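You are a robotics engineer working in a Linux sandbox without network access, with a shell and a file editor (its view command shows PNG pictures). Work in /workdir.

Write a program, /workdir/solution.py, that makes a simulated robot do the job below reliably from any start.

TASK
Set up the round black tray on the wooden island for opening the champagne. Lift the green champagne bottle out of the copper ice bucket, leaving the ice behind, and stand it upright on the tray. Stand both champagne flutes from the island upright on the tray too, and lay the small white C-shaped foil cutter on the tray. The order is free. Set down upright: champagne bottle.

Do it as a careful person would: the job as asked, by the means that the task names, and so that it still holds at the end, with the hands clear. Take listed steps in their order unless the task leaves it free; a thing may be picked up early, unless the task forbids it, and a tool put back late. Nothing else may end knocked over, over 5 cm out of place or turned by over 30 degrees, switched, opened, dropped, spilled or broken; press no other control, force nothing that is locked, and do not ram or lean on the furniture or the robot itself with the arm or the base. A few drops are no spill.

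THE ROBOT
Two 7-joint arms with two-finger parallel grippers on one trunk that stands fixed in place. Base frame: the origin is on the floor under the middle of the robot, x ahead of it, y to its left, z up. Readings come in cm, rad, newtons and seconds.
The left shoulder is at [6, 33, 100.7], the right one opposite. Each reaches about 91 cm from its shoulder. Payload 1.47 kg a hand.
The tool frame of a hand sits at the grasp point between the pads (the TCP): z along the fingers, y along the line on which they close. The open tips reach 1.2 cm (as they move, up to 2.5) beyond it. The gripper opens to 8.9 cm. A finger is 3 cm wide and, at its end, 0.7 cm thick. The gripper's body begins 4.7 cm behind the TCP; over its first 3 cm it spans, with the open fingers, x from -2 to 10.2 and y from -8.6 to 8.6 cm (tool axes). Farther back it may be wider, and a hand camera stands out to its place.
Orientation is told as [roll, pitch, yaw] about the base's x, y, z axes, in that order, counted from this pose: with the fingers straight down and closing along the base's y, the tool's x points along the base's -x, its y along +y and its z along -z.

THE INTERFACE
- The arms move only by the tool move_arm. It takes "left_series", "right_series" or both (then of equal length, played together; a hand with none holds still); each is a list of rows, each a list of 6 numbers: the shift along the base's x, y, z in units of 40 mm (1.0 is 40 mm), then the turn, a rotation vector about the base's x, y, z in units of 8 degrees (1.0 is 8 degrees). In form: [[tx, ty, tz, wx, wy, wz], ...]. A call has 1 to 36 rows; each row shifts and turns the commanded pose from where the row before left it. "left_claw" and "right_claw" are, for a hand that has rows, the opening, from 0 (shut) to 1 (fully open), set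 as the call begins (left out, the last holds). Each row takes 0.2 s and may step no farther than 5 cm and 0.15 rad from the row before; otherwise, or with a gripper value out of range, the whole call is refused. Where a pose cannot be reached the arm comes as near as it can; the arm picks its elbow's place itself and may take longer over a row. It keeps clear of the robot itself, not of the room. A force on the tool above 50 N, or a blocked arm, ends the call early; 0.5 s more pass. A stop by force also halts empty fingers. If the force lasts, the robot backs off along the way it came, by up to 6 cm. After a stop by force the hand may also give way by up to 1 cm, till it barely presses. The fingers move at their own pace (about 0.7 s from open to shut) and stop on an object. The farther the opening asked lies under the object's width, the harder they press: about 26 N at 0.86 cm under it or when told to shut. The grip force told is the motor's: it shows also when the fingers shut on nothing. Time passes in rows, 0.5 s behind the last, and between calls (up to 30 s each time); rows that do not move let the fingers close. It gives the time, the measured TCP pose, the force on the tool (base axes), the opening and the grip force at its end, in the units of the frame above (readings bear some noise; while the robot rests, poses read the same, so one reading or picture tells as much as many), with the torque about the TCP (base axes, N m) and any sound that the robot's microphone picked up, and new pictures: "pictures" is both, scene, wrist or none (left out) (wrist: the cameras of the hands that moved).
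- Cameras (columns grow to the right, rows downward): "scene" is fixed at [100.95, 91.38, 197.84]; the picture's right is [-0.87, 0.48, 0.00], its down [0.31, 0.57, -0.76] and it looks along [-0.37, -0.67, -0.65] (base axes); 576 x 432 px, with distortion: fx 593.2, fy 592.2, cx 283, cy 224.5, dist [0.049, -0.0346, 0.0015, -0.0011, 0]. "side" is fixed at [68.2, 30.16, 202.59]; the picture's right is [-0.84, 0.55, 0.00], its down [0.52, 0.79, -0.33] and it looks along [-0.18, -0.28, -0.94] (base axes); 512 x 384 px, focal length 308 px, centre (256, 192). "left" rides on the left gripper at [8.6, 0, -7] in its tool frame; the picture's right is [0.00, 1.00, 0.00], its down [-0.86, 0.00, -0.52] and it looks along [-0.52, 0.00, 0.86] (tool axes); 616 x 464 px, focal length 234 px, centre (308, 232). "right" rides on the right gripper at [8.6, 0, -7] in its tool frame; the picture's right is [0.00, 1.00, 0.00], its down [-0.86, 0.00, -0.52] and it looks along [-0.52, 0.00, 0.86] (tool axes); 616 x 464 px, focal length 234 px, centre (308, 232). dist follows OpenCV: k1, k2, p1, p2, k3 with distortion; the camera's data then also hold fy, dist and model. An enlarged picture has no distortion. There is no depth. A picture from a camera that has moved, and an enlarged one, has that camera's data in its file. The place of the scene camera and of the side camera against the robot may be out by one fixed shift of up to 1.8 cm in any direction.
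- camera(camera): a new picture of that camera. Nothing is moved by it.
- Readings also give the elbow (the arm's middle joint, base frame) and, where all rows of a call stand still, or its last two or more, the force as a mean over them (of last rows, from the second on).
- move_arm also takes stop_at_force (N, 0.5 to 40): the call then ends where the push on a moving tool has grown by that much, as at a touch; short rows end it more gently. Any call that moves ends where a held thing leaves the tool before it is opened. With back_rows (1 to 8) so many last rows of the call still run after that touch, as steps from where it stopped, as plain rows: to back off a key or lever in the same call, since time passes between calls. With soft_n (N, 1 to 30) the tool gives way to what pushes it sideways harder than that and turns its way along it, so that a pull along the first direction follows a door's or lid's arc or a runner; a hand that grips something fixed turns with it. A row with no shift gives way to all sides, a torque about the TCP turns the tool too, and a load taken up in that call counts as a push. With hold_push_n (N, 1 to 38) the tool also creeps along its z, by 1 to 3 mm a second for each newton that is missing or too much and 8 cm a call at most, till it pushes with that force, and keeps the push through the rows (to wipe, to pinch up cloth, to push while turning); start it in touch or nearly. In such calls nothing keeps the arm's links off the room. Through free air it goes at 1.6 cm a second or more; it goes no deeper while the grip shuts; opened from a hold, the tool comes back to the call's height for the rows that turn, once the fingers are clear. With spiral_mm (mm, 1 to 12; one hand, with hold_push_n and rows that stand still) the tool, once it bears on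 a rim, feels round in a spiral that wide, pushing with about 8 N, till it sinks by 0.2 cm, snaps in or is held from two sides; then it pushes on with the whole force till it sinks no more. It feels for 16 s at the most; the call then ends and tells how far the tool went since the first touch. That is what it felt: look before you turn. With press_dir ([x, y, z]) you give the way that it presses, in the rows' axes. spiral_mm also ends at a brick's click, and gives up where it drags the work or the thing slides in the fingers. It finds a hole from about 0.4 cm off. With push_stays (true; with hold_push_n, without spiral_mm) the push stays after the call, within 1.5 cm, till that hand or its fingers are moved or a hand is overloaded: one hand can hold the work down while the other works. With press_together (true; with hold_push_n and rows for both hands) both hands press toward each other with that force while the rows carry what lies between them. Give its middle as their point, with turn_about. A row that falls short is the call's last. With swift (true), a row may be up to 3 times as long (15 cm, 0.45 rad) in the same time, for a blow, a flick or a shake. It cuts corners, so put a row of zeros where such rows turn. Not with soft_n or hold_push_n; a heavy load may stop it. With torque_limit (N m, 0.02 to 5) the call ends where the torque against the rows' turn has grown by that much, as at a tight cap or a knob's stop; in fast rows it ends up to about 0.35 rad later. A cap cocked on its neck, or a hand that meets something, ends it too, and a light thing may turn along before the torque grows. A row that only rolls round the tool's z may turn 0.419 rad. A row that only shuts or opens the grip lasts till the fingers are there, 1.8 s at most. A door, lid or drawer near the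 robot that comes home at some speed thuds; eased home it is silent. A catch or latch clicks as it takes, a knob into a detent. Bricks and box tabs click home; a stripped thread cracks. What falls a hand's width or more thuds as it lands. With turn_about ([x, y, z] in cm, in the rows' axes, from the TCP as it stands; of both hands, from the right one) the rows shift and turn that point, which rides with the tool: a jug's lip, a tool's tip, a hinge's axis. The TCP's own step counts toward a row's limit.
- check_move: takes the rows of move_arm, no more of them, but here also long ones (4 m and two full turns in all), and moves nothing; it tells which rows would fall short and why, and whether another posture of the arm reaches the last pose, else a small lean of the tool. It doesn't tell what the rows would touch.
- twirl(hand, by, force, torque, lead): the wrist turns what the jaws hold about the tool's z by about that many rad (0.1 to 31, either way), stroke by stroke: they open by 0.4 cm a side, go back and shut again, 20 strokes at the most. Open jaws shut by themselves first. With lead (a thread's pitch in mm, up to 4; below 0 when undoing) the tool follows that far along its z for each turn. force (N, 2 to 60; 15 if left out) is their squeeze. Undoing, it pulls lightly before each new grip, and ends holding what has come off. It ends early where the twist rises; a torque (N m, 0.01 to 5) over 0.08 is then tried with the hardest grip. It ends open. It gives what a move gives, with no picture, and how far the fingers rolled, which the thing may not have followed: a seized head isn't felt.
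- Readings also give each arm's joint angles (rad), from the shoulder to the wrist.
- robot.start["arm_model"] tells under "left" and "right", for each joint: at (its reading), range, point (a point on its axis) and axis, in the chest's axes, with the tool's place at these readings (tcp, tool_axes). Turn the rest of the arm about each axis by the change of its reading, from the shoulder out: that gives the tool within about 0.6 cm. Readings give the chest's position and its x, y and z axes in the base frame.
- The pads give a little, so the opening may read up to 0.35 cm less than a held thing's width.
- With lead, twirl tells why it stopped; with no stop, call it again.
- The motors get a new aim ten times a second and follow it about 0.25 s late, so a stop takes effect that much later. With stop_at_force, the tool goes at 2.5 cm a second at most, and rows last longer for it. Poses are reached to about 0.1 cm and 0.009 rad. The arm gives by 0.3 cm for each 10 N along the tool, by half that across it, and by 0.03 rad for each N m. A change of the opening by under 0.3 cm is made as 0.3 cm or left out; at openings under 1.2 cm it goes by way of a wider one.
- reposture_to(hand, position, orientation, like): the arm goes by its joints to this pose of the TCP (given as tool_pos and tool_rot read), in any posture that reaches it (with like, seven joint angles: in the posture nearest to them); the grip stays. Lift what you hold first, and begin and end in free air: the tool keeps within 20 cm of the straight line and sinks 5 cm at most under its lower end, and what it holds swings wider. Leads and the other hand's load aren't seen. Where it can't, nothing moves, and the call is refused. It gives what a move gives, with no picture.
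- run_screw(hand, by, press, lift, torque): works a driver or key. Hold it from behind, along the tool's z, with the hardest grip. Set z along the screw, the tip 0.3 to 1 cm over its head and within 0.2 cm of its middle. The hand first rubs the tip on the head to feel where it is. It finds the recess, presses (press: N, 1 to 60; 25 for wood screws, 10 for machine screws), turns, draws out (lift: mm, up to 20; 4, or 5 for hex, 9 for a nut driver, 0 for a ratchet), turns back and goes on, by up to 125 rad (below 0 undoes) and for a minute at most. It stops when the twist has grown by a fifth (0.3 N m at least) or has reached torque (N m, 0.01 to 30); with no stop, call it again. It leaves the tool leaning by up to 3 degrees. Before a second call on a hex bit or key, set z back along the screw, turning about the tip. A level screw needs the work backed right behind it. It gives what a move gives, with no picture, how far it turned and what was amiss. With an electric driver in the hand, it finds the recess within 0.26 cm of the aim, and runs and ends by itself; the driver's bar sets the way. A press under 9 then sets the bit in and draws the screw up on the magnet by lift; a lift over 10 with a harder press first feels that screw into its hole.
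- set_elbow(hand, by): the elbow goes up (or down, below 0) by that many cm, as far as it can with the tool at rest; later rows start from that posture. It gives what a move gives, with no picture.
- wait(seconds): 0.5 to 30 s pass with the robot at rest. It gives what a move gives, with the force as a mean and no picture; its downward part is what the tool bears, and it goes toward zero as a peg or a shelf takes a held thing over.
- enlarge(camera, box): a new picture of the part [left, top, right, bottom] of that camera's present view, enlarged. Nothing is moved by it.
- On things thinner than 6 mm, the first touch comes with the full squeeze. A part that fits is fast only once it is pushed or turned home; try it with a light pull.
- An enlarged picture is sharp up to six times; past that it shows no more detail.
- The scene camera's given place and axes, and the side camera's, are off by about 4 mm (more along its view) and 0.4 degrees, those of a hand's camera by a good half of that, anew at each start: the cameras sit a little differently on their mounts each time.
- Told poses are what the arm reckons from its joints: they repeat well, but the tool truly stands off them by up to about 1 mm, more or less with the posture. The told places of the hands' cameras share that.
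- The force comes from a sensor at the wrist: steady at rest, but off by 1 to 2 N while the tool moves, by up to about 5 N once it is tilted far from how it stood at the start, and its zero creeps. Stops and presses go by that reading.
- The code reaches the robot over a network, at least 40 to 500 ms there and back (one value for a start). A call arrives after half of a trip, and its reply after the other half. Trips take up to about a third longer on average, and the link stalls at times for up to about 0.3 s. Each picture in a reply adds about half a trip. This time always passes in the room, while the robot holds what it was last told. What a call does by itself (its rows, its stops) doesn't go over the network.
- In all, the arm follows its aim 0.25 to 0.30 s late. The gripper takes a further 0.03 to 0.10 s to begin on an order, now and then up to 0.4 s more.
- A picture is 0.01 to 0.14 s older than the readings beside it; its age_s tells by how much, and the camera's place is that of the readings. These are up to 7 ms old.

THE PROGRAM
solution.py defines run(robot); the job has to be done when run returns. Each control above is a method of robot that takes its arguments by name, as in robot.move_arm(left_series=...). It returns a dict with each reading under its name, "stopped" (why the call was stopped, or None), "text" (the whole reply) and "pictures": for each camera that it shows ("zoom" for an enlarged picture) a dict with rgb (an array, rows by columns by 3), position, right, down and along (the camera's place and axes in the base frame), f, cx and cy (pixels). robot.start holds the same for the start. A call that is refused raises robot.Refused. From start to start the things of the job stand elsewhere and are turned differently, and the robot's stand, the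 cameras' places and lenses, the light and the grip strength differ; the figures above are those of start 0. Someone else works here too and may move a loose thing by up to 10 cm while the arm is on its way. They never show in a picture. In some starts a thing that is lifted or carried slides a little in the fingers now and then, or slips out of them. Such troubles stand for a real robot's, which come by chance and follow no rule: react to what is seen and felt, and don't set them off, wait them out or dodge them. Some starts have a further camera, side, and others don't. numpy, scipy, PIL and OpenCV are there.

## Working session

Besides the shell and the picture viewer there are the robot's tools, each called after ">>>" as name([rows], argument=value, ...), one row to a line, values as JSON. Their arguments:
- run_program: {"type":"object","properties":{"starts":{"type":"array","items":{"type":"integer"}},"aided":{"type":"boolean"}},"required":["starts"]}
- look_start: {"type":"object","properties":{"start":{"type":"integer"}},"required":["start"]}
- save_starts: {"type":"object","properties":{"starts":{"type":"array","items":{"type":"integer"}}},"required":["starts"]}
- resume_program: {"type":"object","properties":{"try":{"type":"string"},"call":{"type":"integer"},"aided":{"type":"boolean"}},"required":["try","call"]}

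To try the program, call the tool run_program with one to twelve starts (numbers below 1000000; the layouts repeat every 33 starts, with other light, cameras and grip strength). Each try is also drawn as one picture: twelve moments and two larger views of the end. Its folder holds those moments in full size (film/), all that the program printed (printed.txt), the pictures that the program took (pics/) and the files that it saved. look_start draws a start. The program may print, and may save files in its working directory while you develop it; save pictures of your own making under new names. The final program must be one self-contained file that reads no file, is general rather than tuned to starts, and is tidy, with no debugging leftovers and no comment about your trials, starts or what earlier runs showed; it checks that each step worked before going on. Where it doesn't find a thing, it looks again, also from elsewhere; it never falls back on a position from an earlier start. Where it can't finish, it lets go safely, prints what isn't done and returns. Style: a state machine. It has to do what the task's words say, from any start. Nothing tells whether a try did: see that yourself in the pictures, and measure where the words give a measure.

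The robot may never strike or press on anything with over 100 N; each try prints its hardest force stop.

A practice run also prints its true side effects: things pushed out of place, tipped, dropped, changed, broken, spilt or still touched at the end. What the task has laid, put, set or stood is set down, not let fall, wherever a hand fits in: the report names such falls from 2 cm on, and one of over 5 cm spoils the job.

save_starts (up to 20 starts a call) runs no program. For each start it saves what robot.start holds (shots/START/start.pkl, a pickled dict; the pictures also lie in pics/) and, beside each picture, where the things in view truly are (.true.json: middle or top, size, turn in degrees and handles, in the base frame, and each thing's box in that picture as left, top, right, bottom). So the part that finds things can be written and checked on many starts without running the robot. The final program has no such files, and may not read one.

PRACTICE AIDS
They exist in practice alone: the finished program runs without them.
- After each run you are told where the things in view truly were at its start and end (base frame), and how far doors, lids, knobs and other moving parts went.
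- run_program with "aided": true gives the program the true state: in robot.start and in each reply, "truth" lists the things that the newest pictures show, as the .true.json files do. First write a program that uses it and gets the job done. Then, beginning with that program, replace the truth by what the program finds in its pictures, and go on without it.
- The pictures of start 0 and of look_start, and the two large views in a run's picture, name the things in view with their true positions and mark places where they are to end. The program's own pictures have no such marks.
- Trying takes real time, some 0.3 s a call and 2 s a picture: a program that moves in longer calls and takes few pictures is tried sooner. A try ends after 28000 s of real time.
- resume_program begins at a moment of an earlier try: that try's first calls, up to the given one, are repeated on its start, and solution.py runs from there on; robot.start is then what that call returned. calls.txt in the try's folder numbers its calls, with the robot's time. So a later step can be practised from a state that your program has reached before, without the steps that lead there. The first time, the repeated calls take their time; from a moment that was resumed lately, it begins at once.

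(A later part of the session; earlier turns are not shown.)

View /tmp/v/a.png

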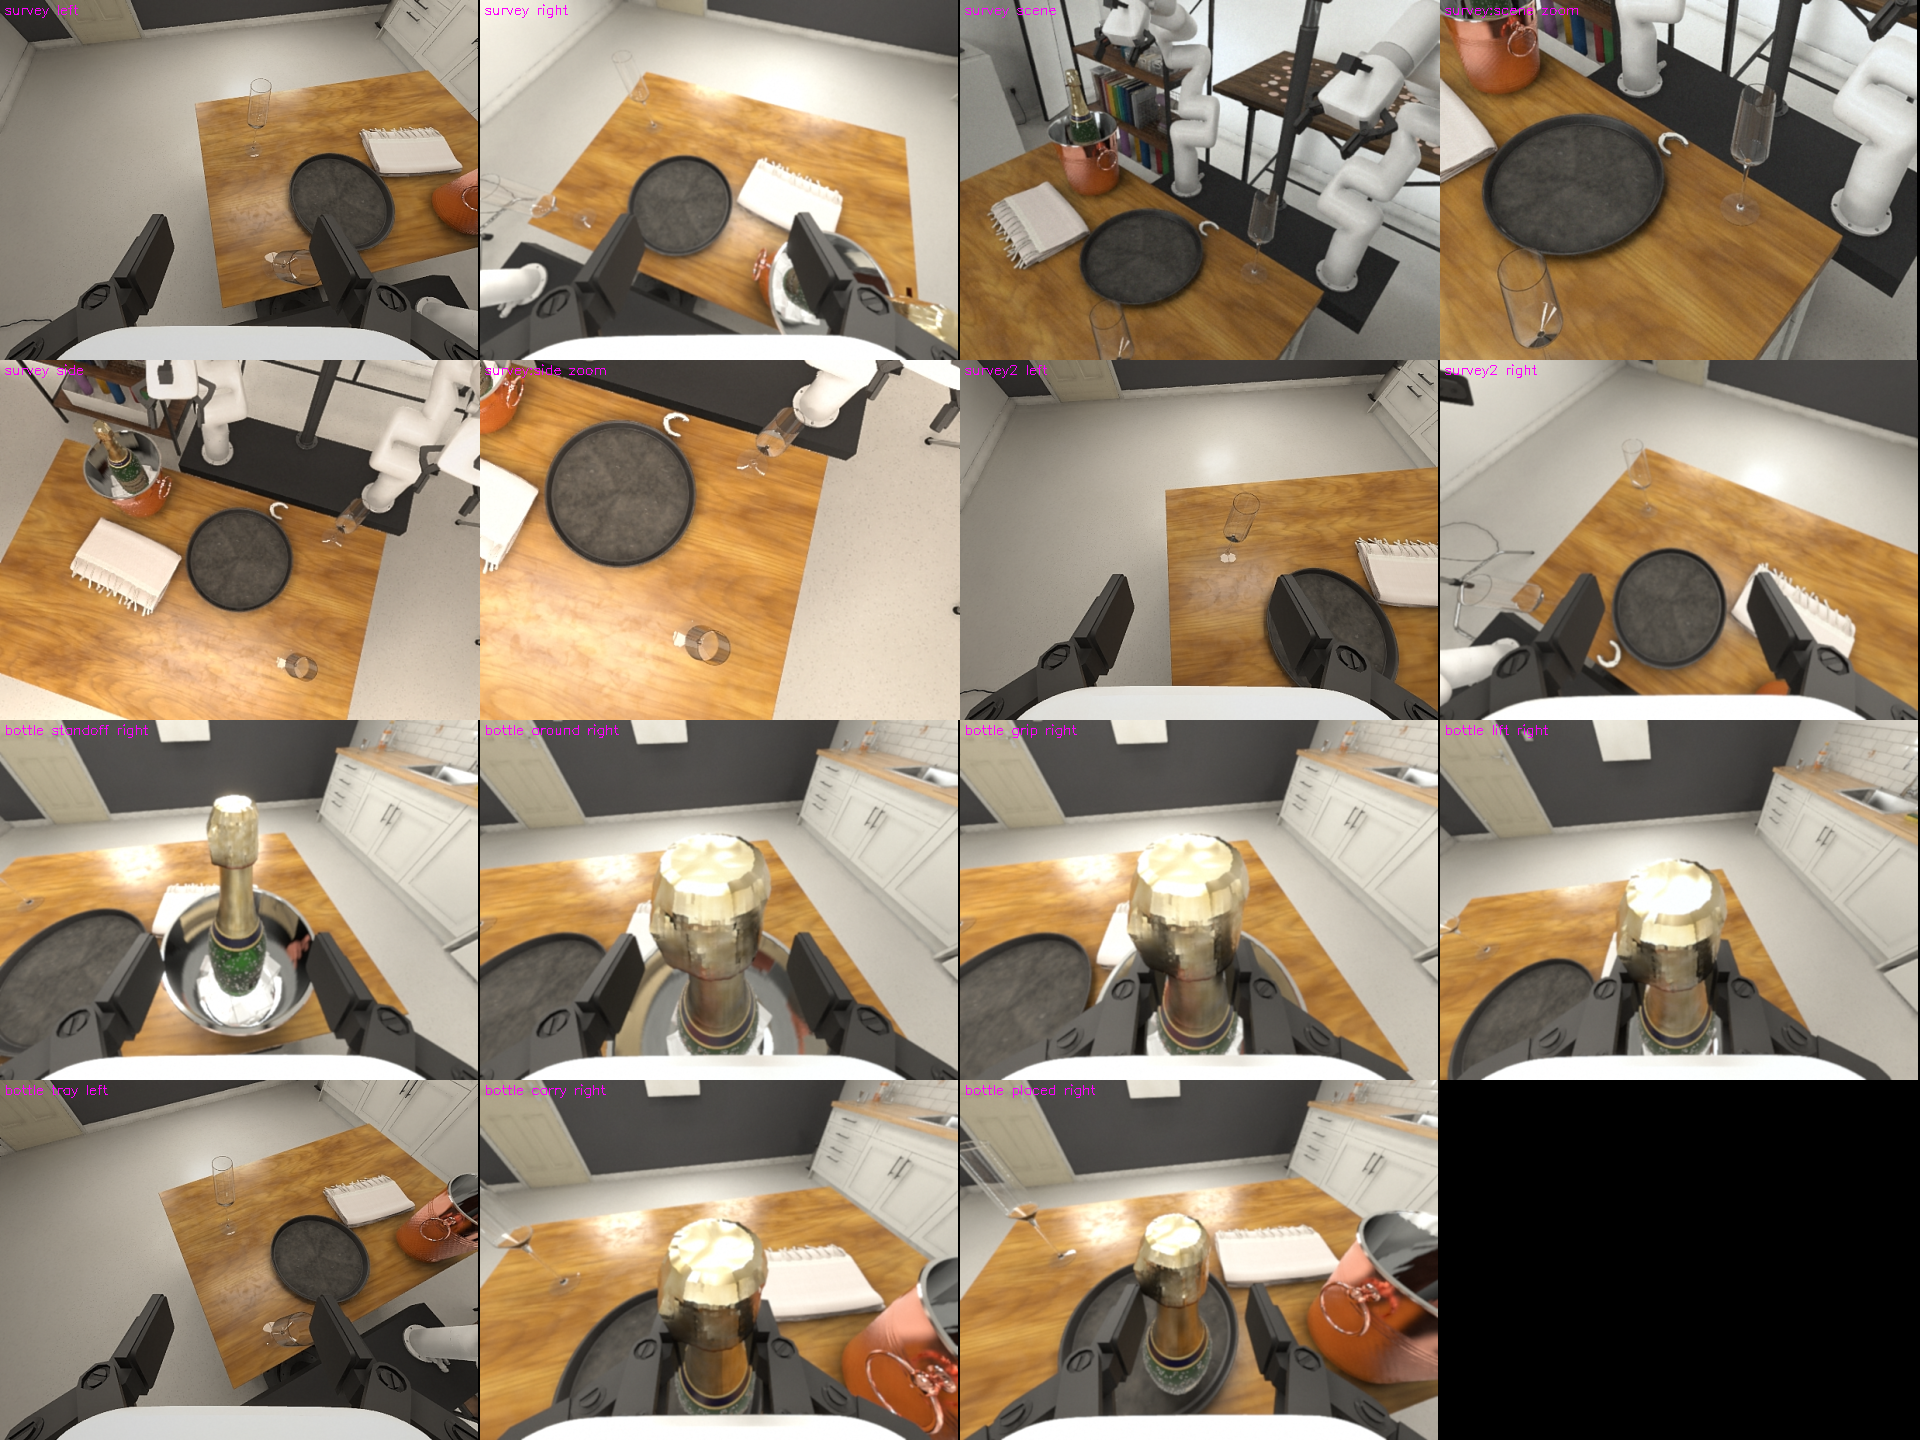

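```bash
cd /workdir; ls; ls dev runs; cat dev/v1.py
```

```text
dev
pics
runs
shots
solution.py
start0
dev:
__pycache__
base.py
kin.py
logs.py
v1.py

runs:
003_start0
004_start0
005_start0
006_start0
007_start12
007_start23
import os, sys, pickle, time
import cv2
import numpy as np
from scipy.spatial.transform import Rotation
np.set_printoptions(precision=2, suppress=True, linewidth=200)

UPPER_ARM, FOREARM = 29.8, 35.1
WRIST_BACK, WRIST_ASIDE = 24.7, 7.6
FULL_GAP = 8.9
DOWN = np.pi / 2

def unit(v):
    return v / np.maximum(np.linalg.norm(v, axis=-1, keepdims=True), 1e-9)

def heading(v):
    v = np.asarray(v)
    return np.arctan2(v[..., 1], v[..., 0])

def direction(angle):
    return np.stack([np.cos(angle), np.sin(angle)], -1)

def wrapped(angle):
    return (angle + np.pi) % (2 * np.pi) - np.pi

def tool_axes(pose):
    azimuth, pitch = pose[..., 3], pose[..., 4]
    z = np.stack([np.cos(azimuth) * np.cos(pitch), np.sin(azimuth) * np.cos(pitch), -np.sin(pitch)], -1)
    y = np.stack([np.sin(azimuth), -np.cos(azimuth), np.zeros_like(azimuth)], -1)
    return np.stack([np.cross(y, z), y, z], -1)

def shifted(pose, ahead=0.0, up=0.0):
    out = np.array(pose, float)
    out[..., :2] += ahead * direction(out[..., 3])
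    out[..., 2] += up
    return out

class Link:
    def __init__(self, robot):
        self.robot, self.now = robot, robot.start
        self.log = []; self.tag = 'start'; self.truth = []
        self.note(robot.start)
    def note(self, reply):
        if reply.get('pictures'):
            self.truth = reply.get('truth') or self.truth
            for c, p in reply['pictures'].items():
                q = dict(p, cam=c, tag=self.tag, truth=reply.get('truth'), now={k: v for k, v in self.now.items() if k.startswith(('left_', 'right_', 'clock')) and 'joints allow' not in k})
                q['png'] = cv2.imencode('.png', q.pop('rgb'))[1]
                self.log.append(q)
    def call(self, name, **arguments):
        reply = getattr(self.robot, name)(**arguments)
        if 'clock' in reply:
            self.now = reply
            r = reply
            extra = [l[:150] for l in r['text'].split('\n') if not l.startswith(('left_', 'right_', 'chest', 'clock')) and 'joints allow' not in l]
            for h in ('left', 'right'):
                if h + '_series' in arguments:
                    print(f"  [{self.tag}] t={r['clock']} {h[0]} p={r[h+'_tool_pos']} F={r[h+'_ft_force']} T={r[h+'_wrist_torque']} gap={r[h+'_finger_gap']} g={r[h+'_gripper_force']} q={np.array(r[h+'_joint angles'])} {extra or ''}")
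        self.note(reply)
        return reply

class Arm:
    def __init__(self, link, hand):
        self.link, self.hand = link, hand
        model = link.now['arm_model'][hand]
        self.shoulder = np.add(link.now['chest position'], model['point'][1])
        self.side = np.sign(self.shoulder[1])
        self.azimuth = self.bearing(self.read('tool_pos')) + model['at'][6] * model['axis'][6][2]
    def read(self, name):
        return np.array(self.link.now[f'{self.hand}_{name}'], float)
    def bearing(self, point):
        return heading(np.asarray(point)[..., :2] - self.shoulder[:2])
    def axes(self):
        return Rotation.from_euler('xyz', self.read('tool_rot')).as_matrix() @ np.diag([-1.0, 1.0, -1.0])
    def pose(self):
        x, y, z = self.axes().T
        self.azimuth += wrapped(np.arctan2(y[0], -y[1]) - self.azimuth)
        return np.r_[self.read('tool_pos'), self.azimuth, np.arctan2(-z[2], x[2])]
    def wrist(self, poses):
        along = tool_axes(poses)[..., 2]
        flange = poses[..., :3] - WRIST_BACK * along
        bearing = self.bearing(poses)
        hinge = np.stack([np.sin(bearing), -np.cos(bearing), np.zeros_like(bearing)], -1)
        return flange - WRIST_ASIDE * unit(np.cross(hinge, along)), hinge
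    def stretch(self, poses):
        return np.linalg.norm(self.wrist(poses)[0] - self.shoulder, axis=-1)
    def body(self, poses, gap):
        half = gap / 2
        pairs = [(half + 0.3, 0.5, 1.7), (half + 1.3, -3.0, 2.0), (half + 2.7, -6.2, 1.8), (2.5, -7.7, 3.2), (1.5, -12.0, 4.3)]
        hand = np.array([(0, s * y, z, r) for y, z, r in pairs for s in (-1, 1)]
                        + [(-4.5, 0, -10.8, 3.0), (8.4, 0, -7.5, 2.8), (0, 0, -17, 4.5), (0, 0, -21.5, 4.5), (0, 0, -26, 4.8)])
        centres = poses[..., None, :3] + np.einsum('...ij,kj->...ki', tool_axes(poses), hand[:, :3])
        wrist, hinge = self.wrist(poses)
        span = wrist - self.shoulder
        length = np.clip(np.linalg.norm(span, axis=-1, keepdims=True), 12, UPPER_ARM + FOREARM)
        foot = (UPPER_ARM ** 2 - FOREARM ** 2 + length ** 2) / (2 * length)
        elbow = self.shoulder + foot * unit(span) + np.sqrt(np.maximum(UPPER_ARM ** 2 - foot ** 2, 0)) * unit(np.cross(hinge, span))
        links = [wrist + k * (elbow - wrist) + s * 4.0 * hinge for k in (0, 0.2, 0.45, 0.7, 1) for s in (-1, 1)]
        return np.concatenate([centres, np.stack(links, -2)], -2), np.r_[hand[:, 3], np.full(len(links), 5.0)]
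    def rows(self, waypoints, step):
        path = np.vstack([self.pose()] + list(waypoints))
        moves = np.diff(path, axis=0)
        cost = np.maximum(np.linalg.norm(moves[:, :3], axis=1) / step, np.linalg.norm(moves[:, 3:], axis=1) / (0.04 * step))
        marks = np.r_[0, np.cumsum(cost + 1e-6)]
        count = int(np.ceil(marks[-1])) + 2
        pace = np.minimum(np.minimum(np.arange(1, count + 1), np.arange(count, 0, -1)), 3)
        at = np.r_[0, np.cumsum(pace)] / pace.sum() * marks[-1]
        poses = np.stack([np.interp(at, marks, column) for column in path.T], -1)
        axes = tool_axes(poses)
        axes[0] = self.axes()
        turns = Rotation.from_matrix(axes[1:] @ axes[:-1].transpose(0, 2, 1)).as_rotvec()
        return np.c_[np.diff(poses[:, :3], axis=0) / 4.0, np.degrees(turns) / 8.0]
    def move(self, *waypoints, step=3.0, **options):
        rows = self.rows(waypoints, step)
        for first in range(0, len(rows), 36):
            reply = self.link.call('move_arm', **{f'{self.hand}_series': rows[first:first + 36].tolist()}, **options)
            self.pose()
            if reply['stopped']:
                return reply['stopped']
    def grip(self, gap):
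        self.link.call('move_arm', **{f'{self.hand}_series': [[0.0] * 6] * 3, f'{self.hand}_claw': float(np.clip(gap / FULL_GAP, 0, 1))})
        return float(self.read('finger_gap'))

def clearance(centres, radii, posts):
    posts = np.asarray(posts, float).reshape(-1, 4)
    aside = np.linalg.norm(centres[..., None, :2] - posts[:, :2], axis=-1) - posts[:, 2]
    above = centres[..., None, 2] - posts[:, 3]
    distance = np.hypot(np.maximum(aside, 0), np.maximum(above, 0)) + np.minimum(np.maximum(aside, above), 0)
    return (distance - radii[:, None]).min(axis=(-1, -2), initial=50.0)

class Thing:
    def __init__(self, kind, place, yaw=0.0):
        self.kind, self.place, self.yaw, self.done = kind, np.array(place, float), yaw, False
    def posts(self):
        x, y, z = self.place
        return [(x, y, r, z + h) for r, h in POSTS[self.kind]]

POSTS = {'flute': [(3.2, 28.6), (3.7, 1.0)], 'bottle': [(4.5, 15.0), (3.2, 19.0), (2.3, 32.4)], 'bucket': [(12.5, 22.5)], 'cutter': []}
SPOTS = {'bottle': [(2.5, -9.5)], 'flute': [(8.5, 4.0), (-1.0, 10.8)], 'cutter': [(-10.5, -1.0)]}
FOOT = {'bottle': 4.4, 'flute': 3.7, 'cutter': 4.2}
GRIP_HEIGHT = {'bottle': 25.3, 'flute': 25.0, 'cutter': 2.45}
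WIDTH = {'bottle': 3.5, 'flute': 5.6, 'cutter': 4.7}
PITCHES = {'bottle': (0.2, 0.3, 0.1), 'flute': (0.6, 0.75, 0.45, 0.9, 0.35, 0.25, 0.15), 'cutter': (DOWN,)}
AHEAD = {'bottle': 0.3, 'flute': 0.5, 'cutter': 0.0}

class Job:
    def __init__(self, robot):
        self.link = Link(robot)
        self.left, self.right = Arm(self.link, 'left'), Arm(self.link, 'right')
        self.things = []
    def look(self, *cams):
        for c in cams:
            self.link.call('camera', camera=c)
    def truth(self, kind):
        out = []
        for t in self.link.truth:
            if t['name'] == {'flute': 'champagne flute', 'bottle': 'champagne bottle', 'tray': 'round tray'}.get(kind):
                out.append(Thing(kind, t['centre'][:2] + t['foot_top_z'][:1]))
                out[-1].tilt = t['tilt']
            if kind == 'cutter' and t['name'] == 'foil cutter':
                a = np.radians(t['yaw'])
                out.append(Thing(kind, np.r_[t['centre'][:2] + 1.2 * direction(a - DOWN) + 0.4 * direction(a), t['foot_top_z'][0]], a))
                out[-1].tilt = t['tilt']
        return out
    def refind(self, thing):
        found = self.truth(thing.kind)
        if not found:
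            print('NOT SEEN', thing.kind); return 0.0
        best = min(found, key=lambda t: np.linalg.norm(t.place - thing.place))
        moved = np.linalg.norm(best.place - thing.place)
        if moved > 0.3 or best.tilt > 1: print('MOVED', self.link.tag, thing.kind, thing.place, best.place, 'tilt', best.tilt)
        thing.place, thing.yaw = best.place, best.yaw
        return moved
    def posts(self, but=None):
        return [p for t in self.things + [self.bucket] if t is not but for p in t.posts()]
    def hazard(self, arm, poses, gap, but=None, load=None):
        centres, radii = arm.body(poses, gap)
        if load is not None and load.kind != 'cutter':
            below = np.arange(0.0, GRIP_HEIGHT[load.kind] - 3, 3.5)
            centres = np.concatenate([centres, poses[..., None, :3] - below[:, None] * [0, 0, 1]], -2)
            radii = np.r_[radii, np.full(len(below), FOOT[load.kind])]
        room = clearance(centres, radii, self.posts(but))
        stretch = arm.stretch(poses)
        return (np.maximum(5 - room, 0) ** 2 * 0.2 + 30 * np.maximum(1 - room, 0)
                + 0.05 * np.maximum(stretch - 60, 0) ** 2 + 50 * np.maximum(stretch - 64.6, 0)
                + 0.03 * np.maximum(27 - stretch, 0) ** 2 + 10 * np.maximum(17 - stretch, 0)), room
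    def travel(self, arm, goal, load=None, step=3.0):
        start = arm.pose()
        rng = np.random.default_rng(0)
        gap = float(arm.read('finger_gap'))
        vias = np.array([start + (goal - start) * k for k in (1 / 3, 2 / 3)])
        spread = np.array([10, 10, 0, 0.2, 0]) if load else np.array([10, 10, 8, 0.2, 0.15])
        t = np.linspace(0, 1, 9)[:, None]
        for scale in (1.0, 1.0, 0.6, 0.4, 0.25):
            tries = vias + scale * spread * rng.normal(size=(60, 2, 5))
            tries[0] = vias
            tries[..., 2] = np.maximum(tries[..., 2], min(start[2], goal[2]))
            tries[..., 4] = np.clip(tries[..., 4], 0.05, DOWN)
            paths = np.concatenate([np.broadcast_to(start, (60, 1, 5)), tries, np.broadcast_to(goal, (60, 1, 5))], 1)
            poses = (paths[:, :-1, None] + np.diff(paths, axis=1)[:, :, None] * t).reshape(60, -1, 5)
            hazard, room = self.hazard(arm, poses, gap, load, load)
            cost = hazard.max(1) + 2 * hazard.mean(1) + 0.03 * np.linalg.norm(np.diff(paths, axis=1) * [1, 1, 1, 15, 15], axis=2).sum(1)
            best = cost.argmin()
            vias = tries[best]
        print('  travel room %.1f hazard %.1f' % (room[best].min(), hazard[best].max()), vias.ravel(), goal)
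        return arm.move(*vias, goal, step=step)
    def grasp_pose(self, kind, place, azimuth, pitch):
        pose = np.stack(np.broadcast_arrays(place[..., 0], place[..., 1], place[..., 2] + GRIP_HEIGHT[kind], azimuth, pitch), -1).astype(float)
        pose[..., :3] -= AHEAD[kind] * tool_axes(pose)[..., 2]
        return pose
    def stand_off(self, kind, pose):
        if kind == 'bottle': return shifted(pose, -9.0, 2.0)
        if kind == 'cutter': return shifted(pose, 0, 7.0)
        out = np.array(pose); k = np.clip((0.6 - pose[..., 4]) / 0.4, 0, 1)
        out[..., :2] -= (4.0 + 4.0 * k)[..., None] * direction(pose[..., 3]); out[..., 2] += 7.5 - 3 * k
        return out
    def spot(self, thing):
        u = unit(self.tray[:2] - self.left.shoulder[:2])
        a, b = SPOTS[thing.kind][sum(t.done and t.kind == thing.kind for t in self.things)]
        return np.r_[self.tray[:2] + a * u + b * np.array([-u[1], u[0]]), self.tray[2] + 0.4]
    def plan_grasp(self, arm, thing):
        bearing = arm.bearing(thing.place)
        offsets = wrapped(thing.yaw + np.array([0, np.pi]) - bearing) if thing.kind == 'cutter' else np.arange(-8, 9) * 0.15
        pitches = np.array(PITCHES[thing.kind])
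        offset, pitch = [a.ravel() for a in np.meshgrid(offsets, pitches)]
        poses = self.grasp_pose(thing.kind, thing.place, bearing + offset, pitch)
        spot = self.spot(thing)
        there = self.grasp_pose(thing.kind, spot + [0, 0, 4], arm.bearing(spot), pitch)
        h1, room = self.hazard(arm, poses, FULL_GAP, thing)
        cost = (h1 + self.hazard(arm, self.stand_off(thing.kind, poses), FULL_GAP, thing)[0]
                + self.hazard(arm, shifted(poses, 0, 17 if thing.kind == 'bottle' else 4), FULL_GAP, thing)[0] * 0.3
                + self.hazard(arm, there, FULL_GAP, thing)[0] + (0.3 if thing.kind == 'cutter' else 3) * offset ** 2 + 4 * (pitch - pitches[0]) ** 2)
        best = cost.argmin()
        print('  plan', thing.kind, poses[best], 'cost %.1f room %.1f stretch %.1f' % (cost[best], room[best], arm.stretch(poses[best])))
        return cost[best], poses[best]
    def both(self, left, right, step=3.0):
        a, b = self.left.rows(left, step), self.right.rows(right, step)
        n = max(len(a), len(b))
        a, b = [np.vstack([r, np.zeros((n - len(r), 6))]) for r in (a, b)]
        for i in range(0, n, 36):
            self.link.call('move_arm', left_series=a[i:i + 36].tolist(), right_series=b[i:i + 36].tolist())
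            self.left.pose(), self.right.pose()
    def zoom(self, cam, pts):
        sys.path.insert(0, '/workdir/dev')
        from base import proj
        pic = [p for p in self.link.log if p['cam'] == cam][-1]
        uv = proj(pic, np.array(pts, float)); H, W = cv2.imdecode(pic['png'], 1).shape[:2]
        lo, hi = np.maximum(uv.min(0), 0), np.minimum(uv.max(0), [W, H])
        tag = self.link.tag; self.link.tag += ':' + cam
        self.link.call('enlarge', camera=cam, box=[int(v) for v in np.r_[lo, hi]])
        self.link.tag = tag
    def run(self):
        L = self.link
        self.tray = self.truth('tray')[0].place
        self.things = self.truth('bottle') + self.truth('flute') + self.truth('cutter')
        self.bucket = Thing('bucket', np.r_[self.things[0].place[:2], self.tray[2]])
        L.tag = 'unfold'
        def unfold(arm):
            p = arm.pose()
            return [np.r_[p[:2] * 0.9 + 0.1 * arm.shoulder[:2], 130.5, p[3:]], np.r_[33, 30 * arm.side, 131, p[3:]]]
        self.both(unfold(self.left), unfold(self.right), 3.5)
        self.both([np.array([33, 30, 131, 0, DOWN]), np.array([36, 28, 138, -0.2, 0.6])], [np.array([33, -30, 131, 0, DOWN]), np.array([36, -28, 138, 0.35, 0.6])], 3.5)
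        L.tag = 'survey'
        self.look('left', 'right', 'scene')
        box = [(self.tray[0] + a, self.tray[1] + b, z) for a in (-25, 30) for b in (15, 48) for z in (88, 117)]
        self.zoom('scene', box)
        if 'side' in L.robot.start['pictures']:
            self.look('side'); self.zoom('side', box)
        L.tag = 'survey2'
        self.both([np.array([55, 26, 136, -0.1, 0.6])], [np.array([45, -15, 138, 0.5, 0.6])])
        self.look('left', 'right')
        self.left.move(np.array([36, 28, 138, -0.45, 0.6]))
        while True:
            todo = [t for t in self.things if not t.done]
            if not todo: break
            todo = [t for t in todo if t.kind == todo[0].kind]
            arm = self.right if todo[0].kind == 'bottle' else self.left
            thing = min(todo, key=lambda t: self.plan_grasp(arm, t)[0] + 0.05 * np.linalg.norm(t.place[:2] - arm.shoulder[:2]))
            kind = thing.kind; other = self.left if arm is self.right else self.right
            thing.tries = getattr(thing, 'tries', 0) + 1
            if thing.tries > 3: thing.done = True; continue
            for _ in range(3):
                L.tag = kind + ' standoff'
                pose = self.plan_grasp(arm, thing)[1]
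                self.travel(arm, self.stand_off(kind, pose))
                self.look(arm.hand)
                moved = [self.refind(t) if (t is thing or (not t.done and any(np.linalg.norm(f.place - t.place) < 10.5 for f in self.truth(t.kind)))) else 0 for t in self.things]
                if max(moved) < 1: break
            L.tag = kind + ' around'
            pose = self.grasp_pose(kind, thing.place, pose[3], pose[4])
            arm.move(pose, step=2.0)
            self.look(arm.hand)
            if self.refind(thing) > 0.6:
                arm.move(self.stand_off(kind, pose), step=2.0); continue
            L.tag = kind + ' grip'
            arm.grip(WIDTH[kind] - 1.2)
            self.look(arm.hand)
            L.tag = kind + ' lift'
            stop = arm.move(shifted(pose, 0, 17.0 if kind == 'bottle' else 4.3), step=1.5)
            self.look(arm.hand)
            def held():
                f = min(self.truth(kind) or [None], key=lambda t: 0 if t is None else np.linalg.norm(t.place[:2] - arm.pose()[:2]))
                if f is not None: print('  INHAND', L.tag, f.place + [0, 0, GRIP_HEIGHT[kind]] - arm.pose()[:3], 'tilt', f.tilt)
                return f is not None and np.linalg.norm(f.place + [0, 0, GRIP_HEIGHT[kind]] - arm.pose()[:3]) < 3
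            def lost():
                print('LOST', kind, L.tag, L.truth)
                L.tag = kind + ' lost'
                arm.grip(FULL_GAP); self.look(arm.hand, other.hand, 'scene'); print('LOST2', L.truth)
                arm.move(self.stand_off(kind, arm.pose())); self.look(arm.hand); self.refind(thing)
            if not held() or stop:
                lost(); continue
            L.tag = kind + ' tray'
            self.look(other.hand)
            tray = self.truth('tray')
            if tray and np.linalg.norm(tray[0].place - self.tray) > 0.3:
                print('MOVED tray', self.tray, tray[0].place, L.truth); self.tray = tray[0].place
            L.tag = kind + ' carry'
            spot = self.spot(thing)
            offset = np.arange(-10, 11) * (0.25 if kind == 'cutter' else 0.1)
            poses = self.grasp_pose(kind, spot, arm.bearing(spot) + offset, pose[4])
            h, room = self.hazard(arm, poses, WIDTH[kind] + 2.2, thing)
            cost = h + self.hazard(arm, self.stand_off(kind, poses), WIDTH[kind] + 2.2, thing)[0] + (0.3 if kind == 'cutter' else 3) * offset ** 2
            down = poses[cost.argmin()]
            print('  place', down, 'room %.1f stretch %.1f' % (room[cost.argmin()], arm.stretch(down)))
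            over = np.r_[down[:2], arm.pose()[2], down[3:]]
            stop = self.travel(arm, over, thing, 2.5)
            if not stop and kind == 'bottle': stop = arm.move(shifted(down, 0, 3.5), step=2.5)
            self.look(arm.hand)
            if not held() or stop:
                lost(); continue
            L.tag = kind + ' down'
            arm.move(shifted(down, 0, -1.5), step=0.3, stop_at_force=10 if kind == 'bottle' else 3)
            print('  touch at', arm.pose()[2] - down[2])
            arm.grip(WIDTH[kind] + 3)
            L.tag = kind + ' placed'
            arm.move(self.stand_off(kind, arm.pose()), step=2.0)
            self.look(arm.hand)
            thing.place, thing.done = spot, True
            self.refind(thing)
            arm.grip(FULL_GAP)
            if kind == 'bottle':
                L.tag = 'park'
                self.travel(arm, np.array([38, -25, 138, heading(self.tray[:2] - [38, -25]), 0.6]))
        L.tag = 'final'
        self.travel(self.left, np.array([36, 28, 134, heading(self.tray[:2] - [36, 28]), 0.6]))
        self.look('left', 'right', 'scene')

def run(robot):
    job = Job(robot)
    try:
        job.run()
    finally:
        pickle.dump(job.link.log, open('log.pkl', 'wb'))
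```

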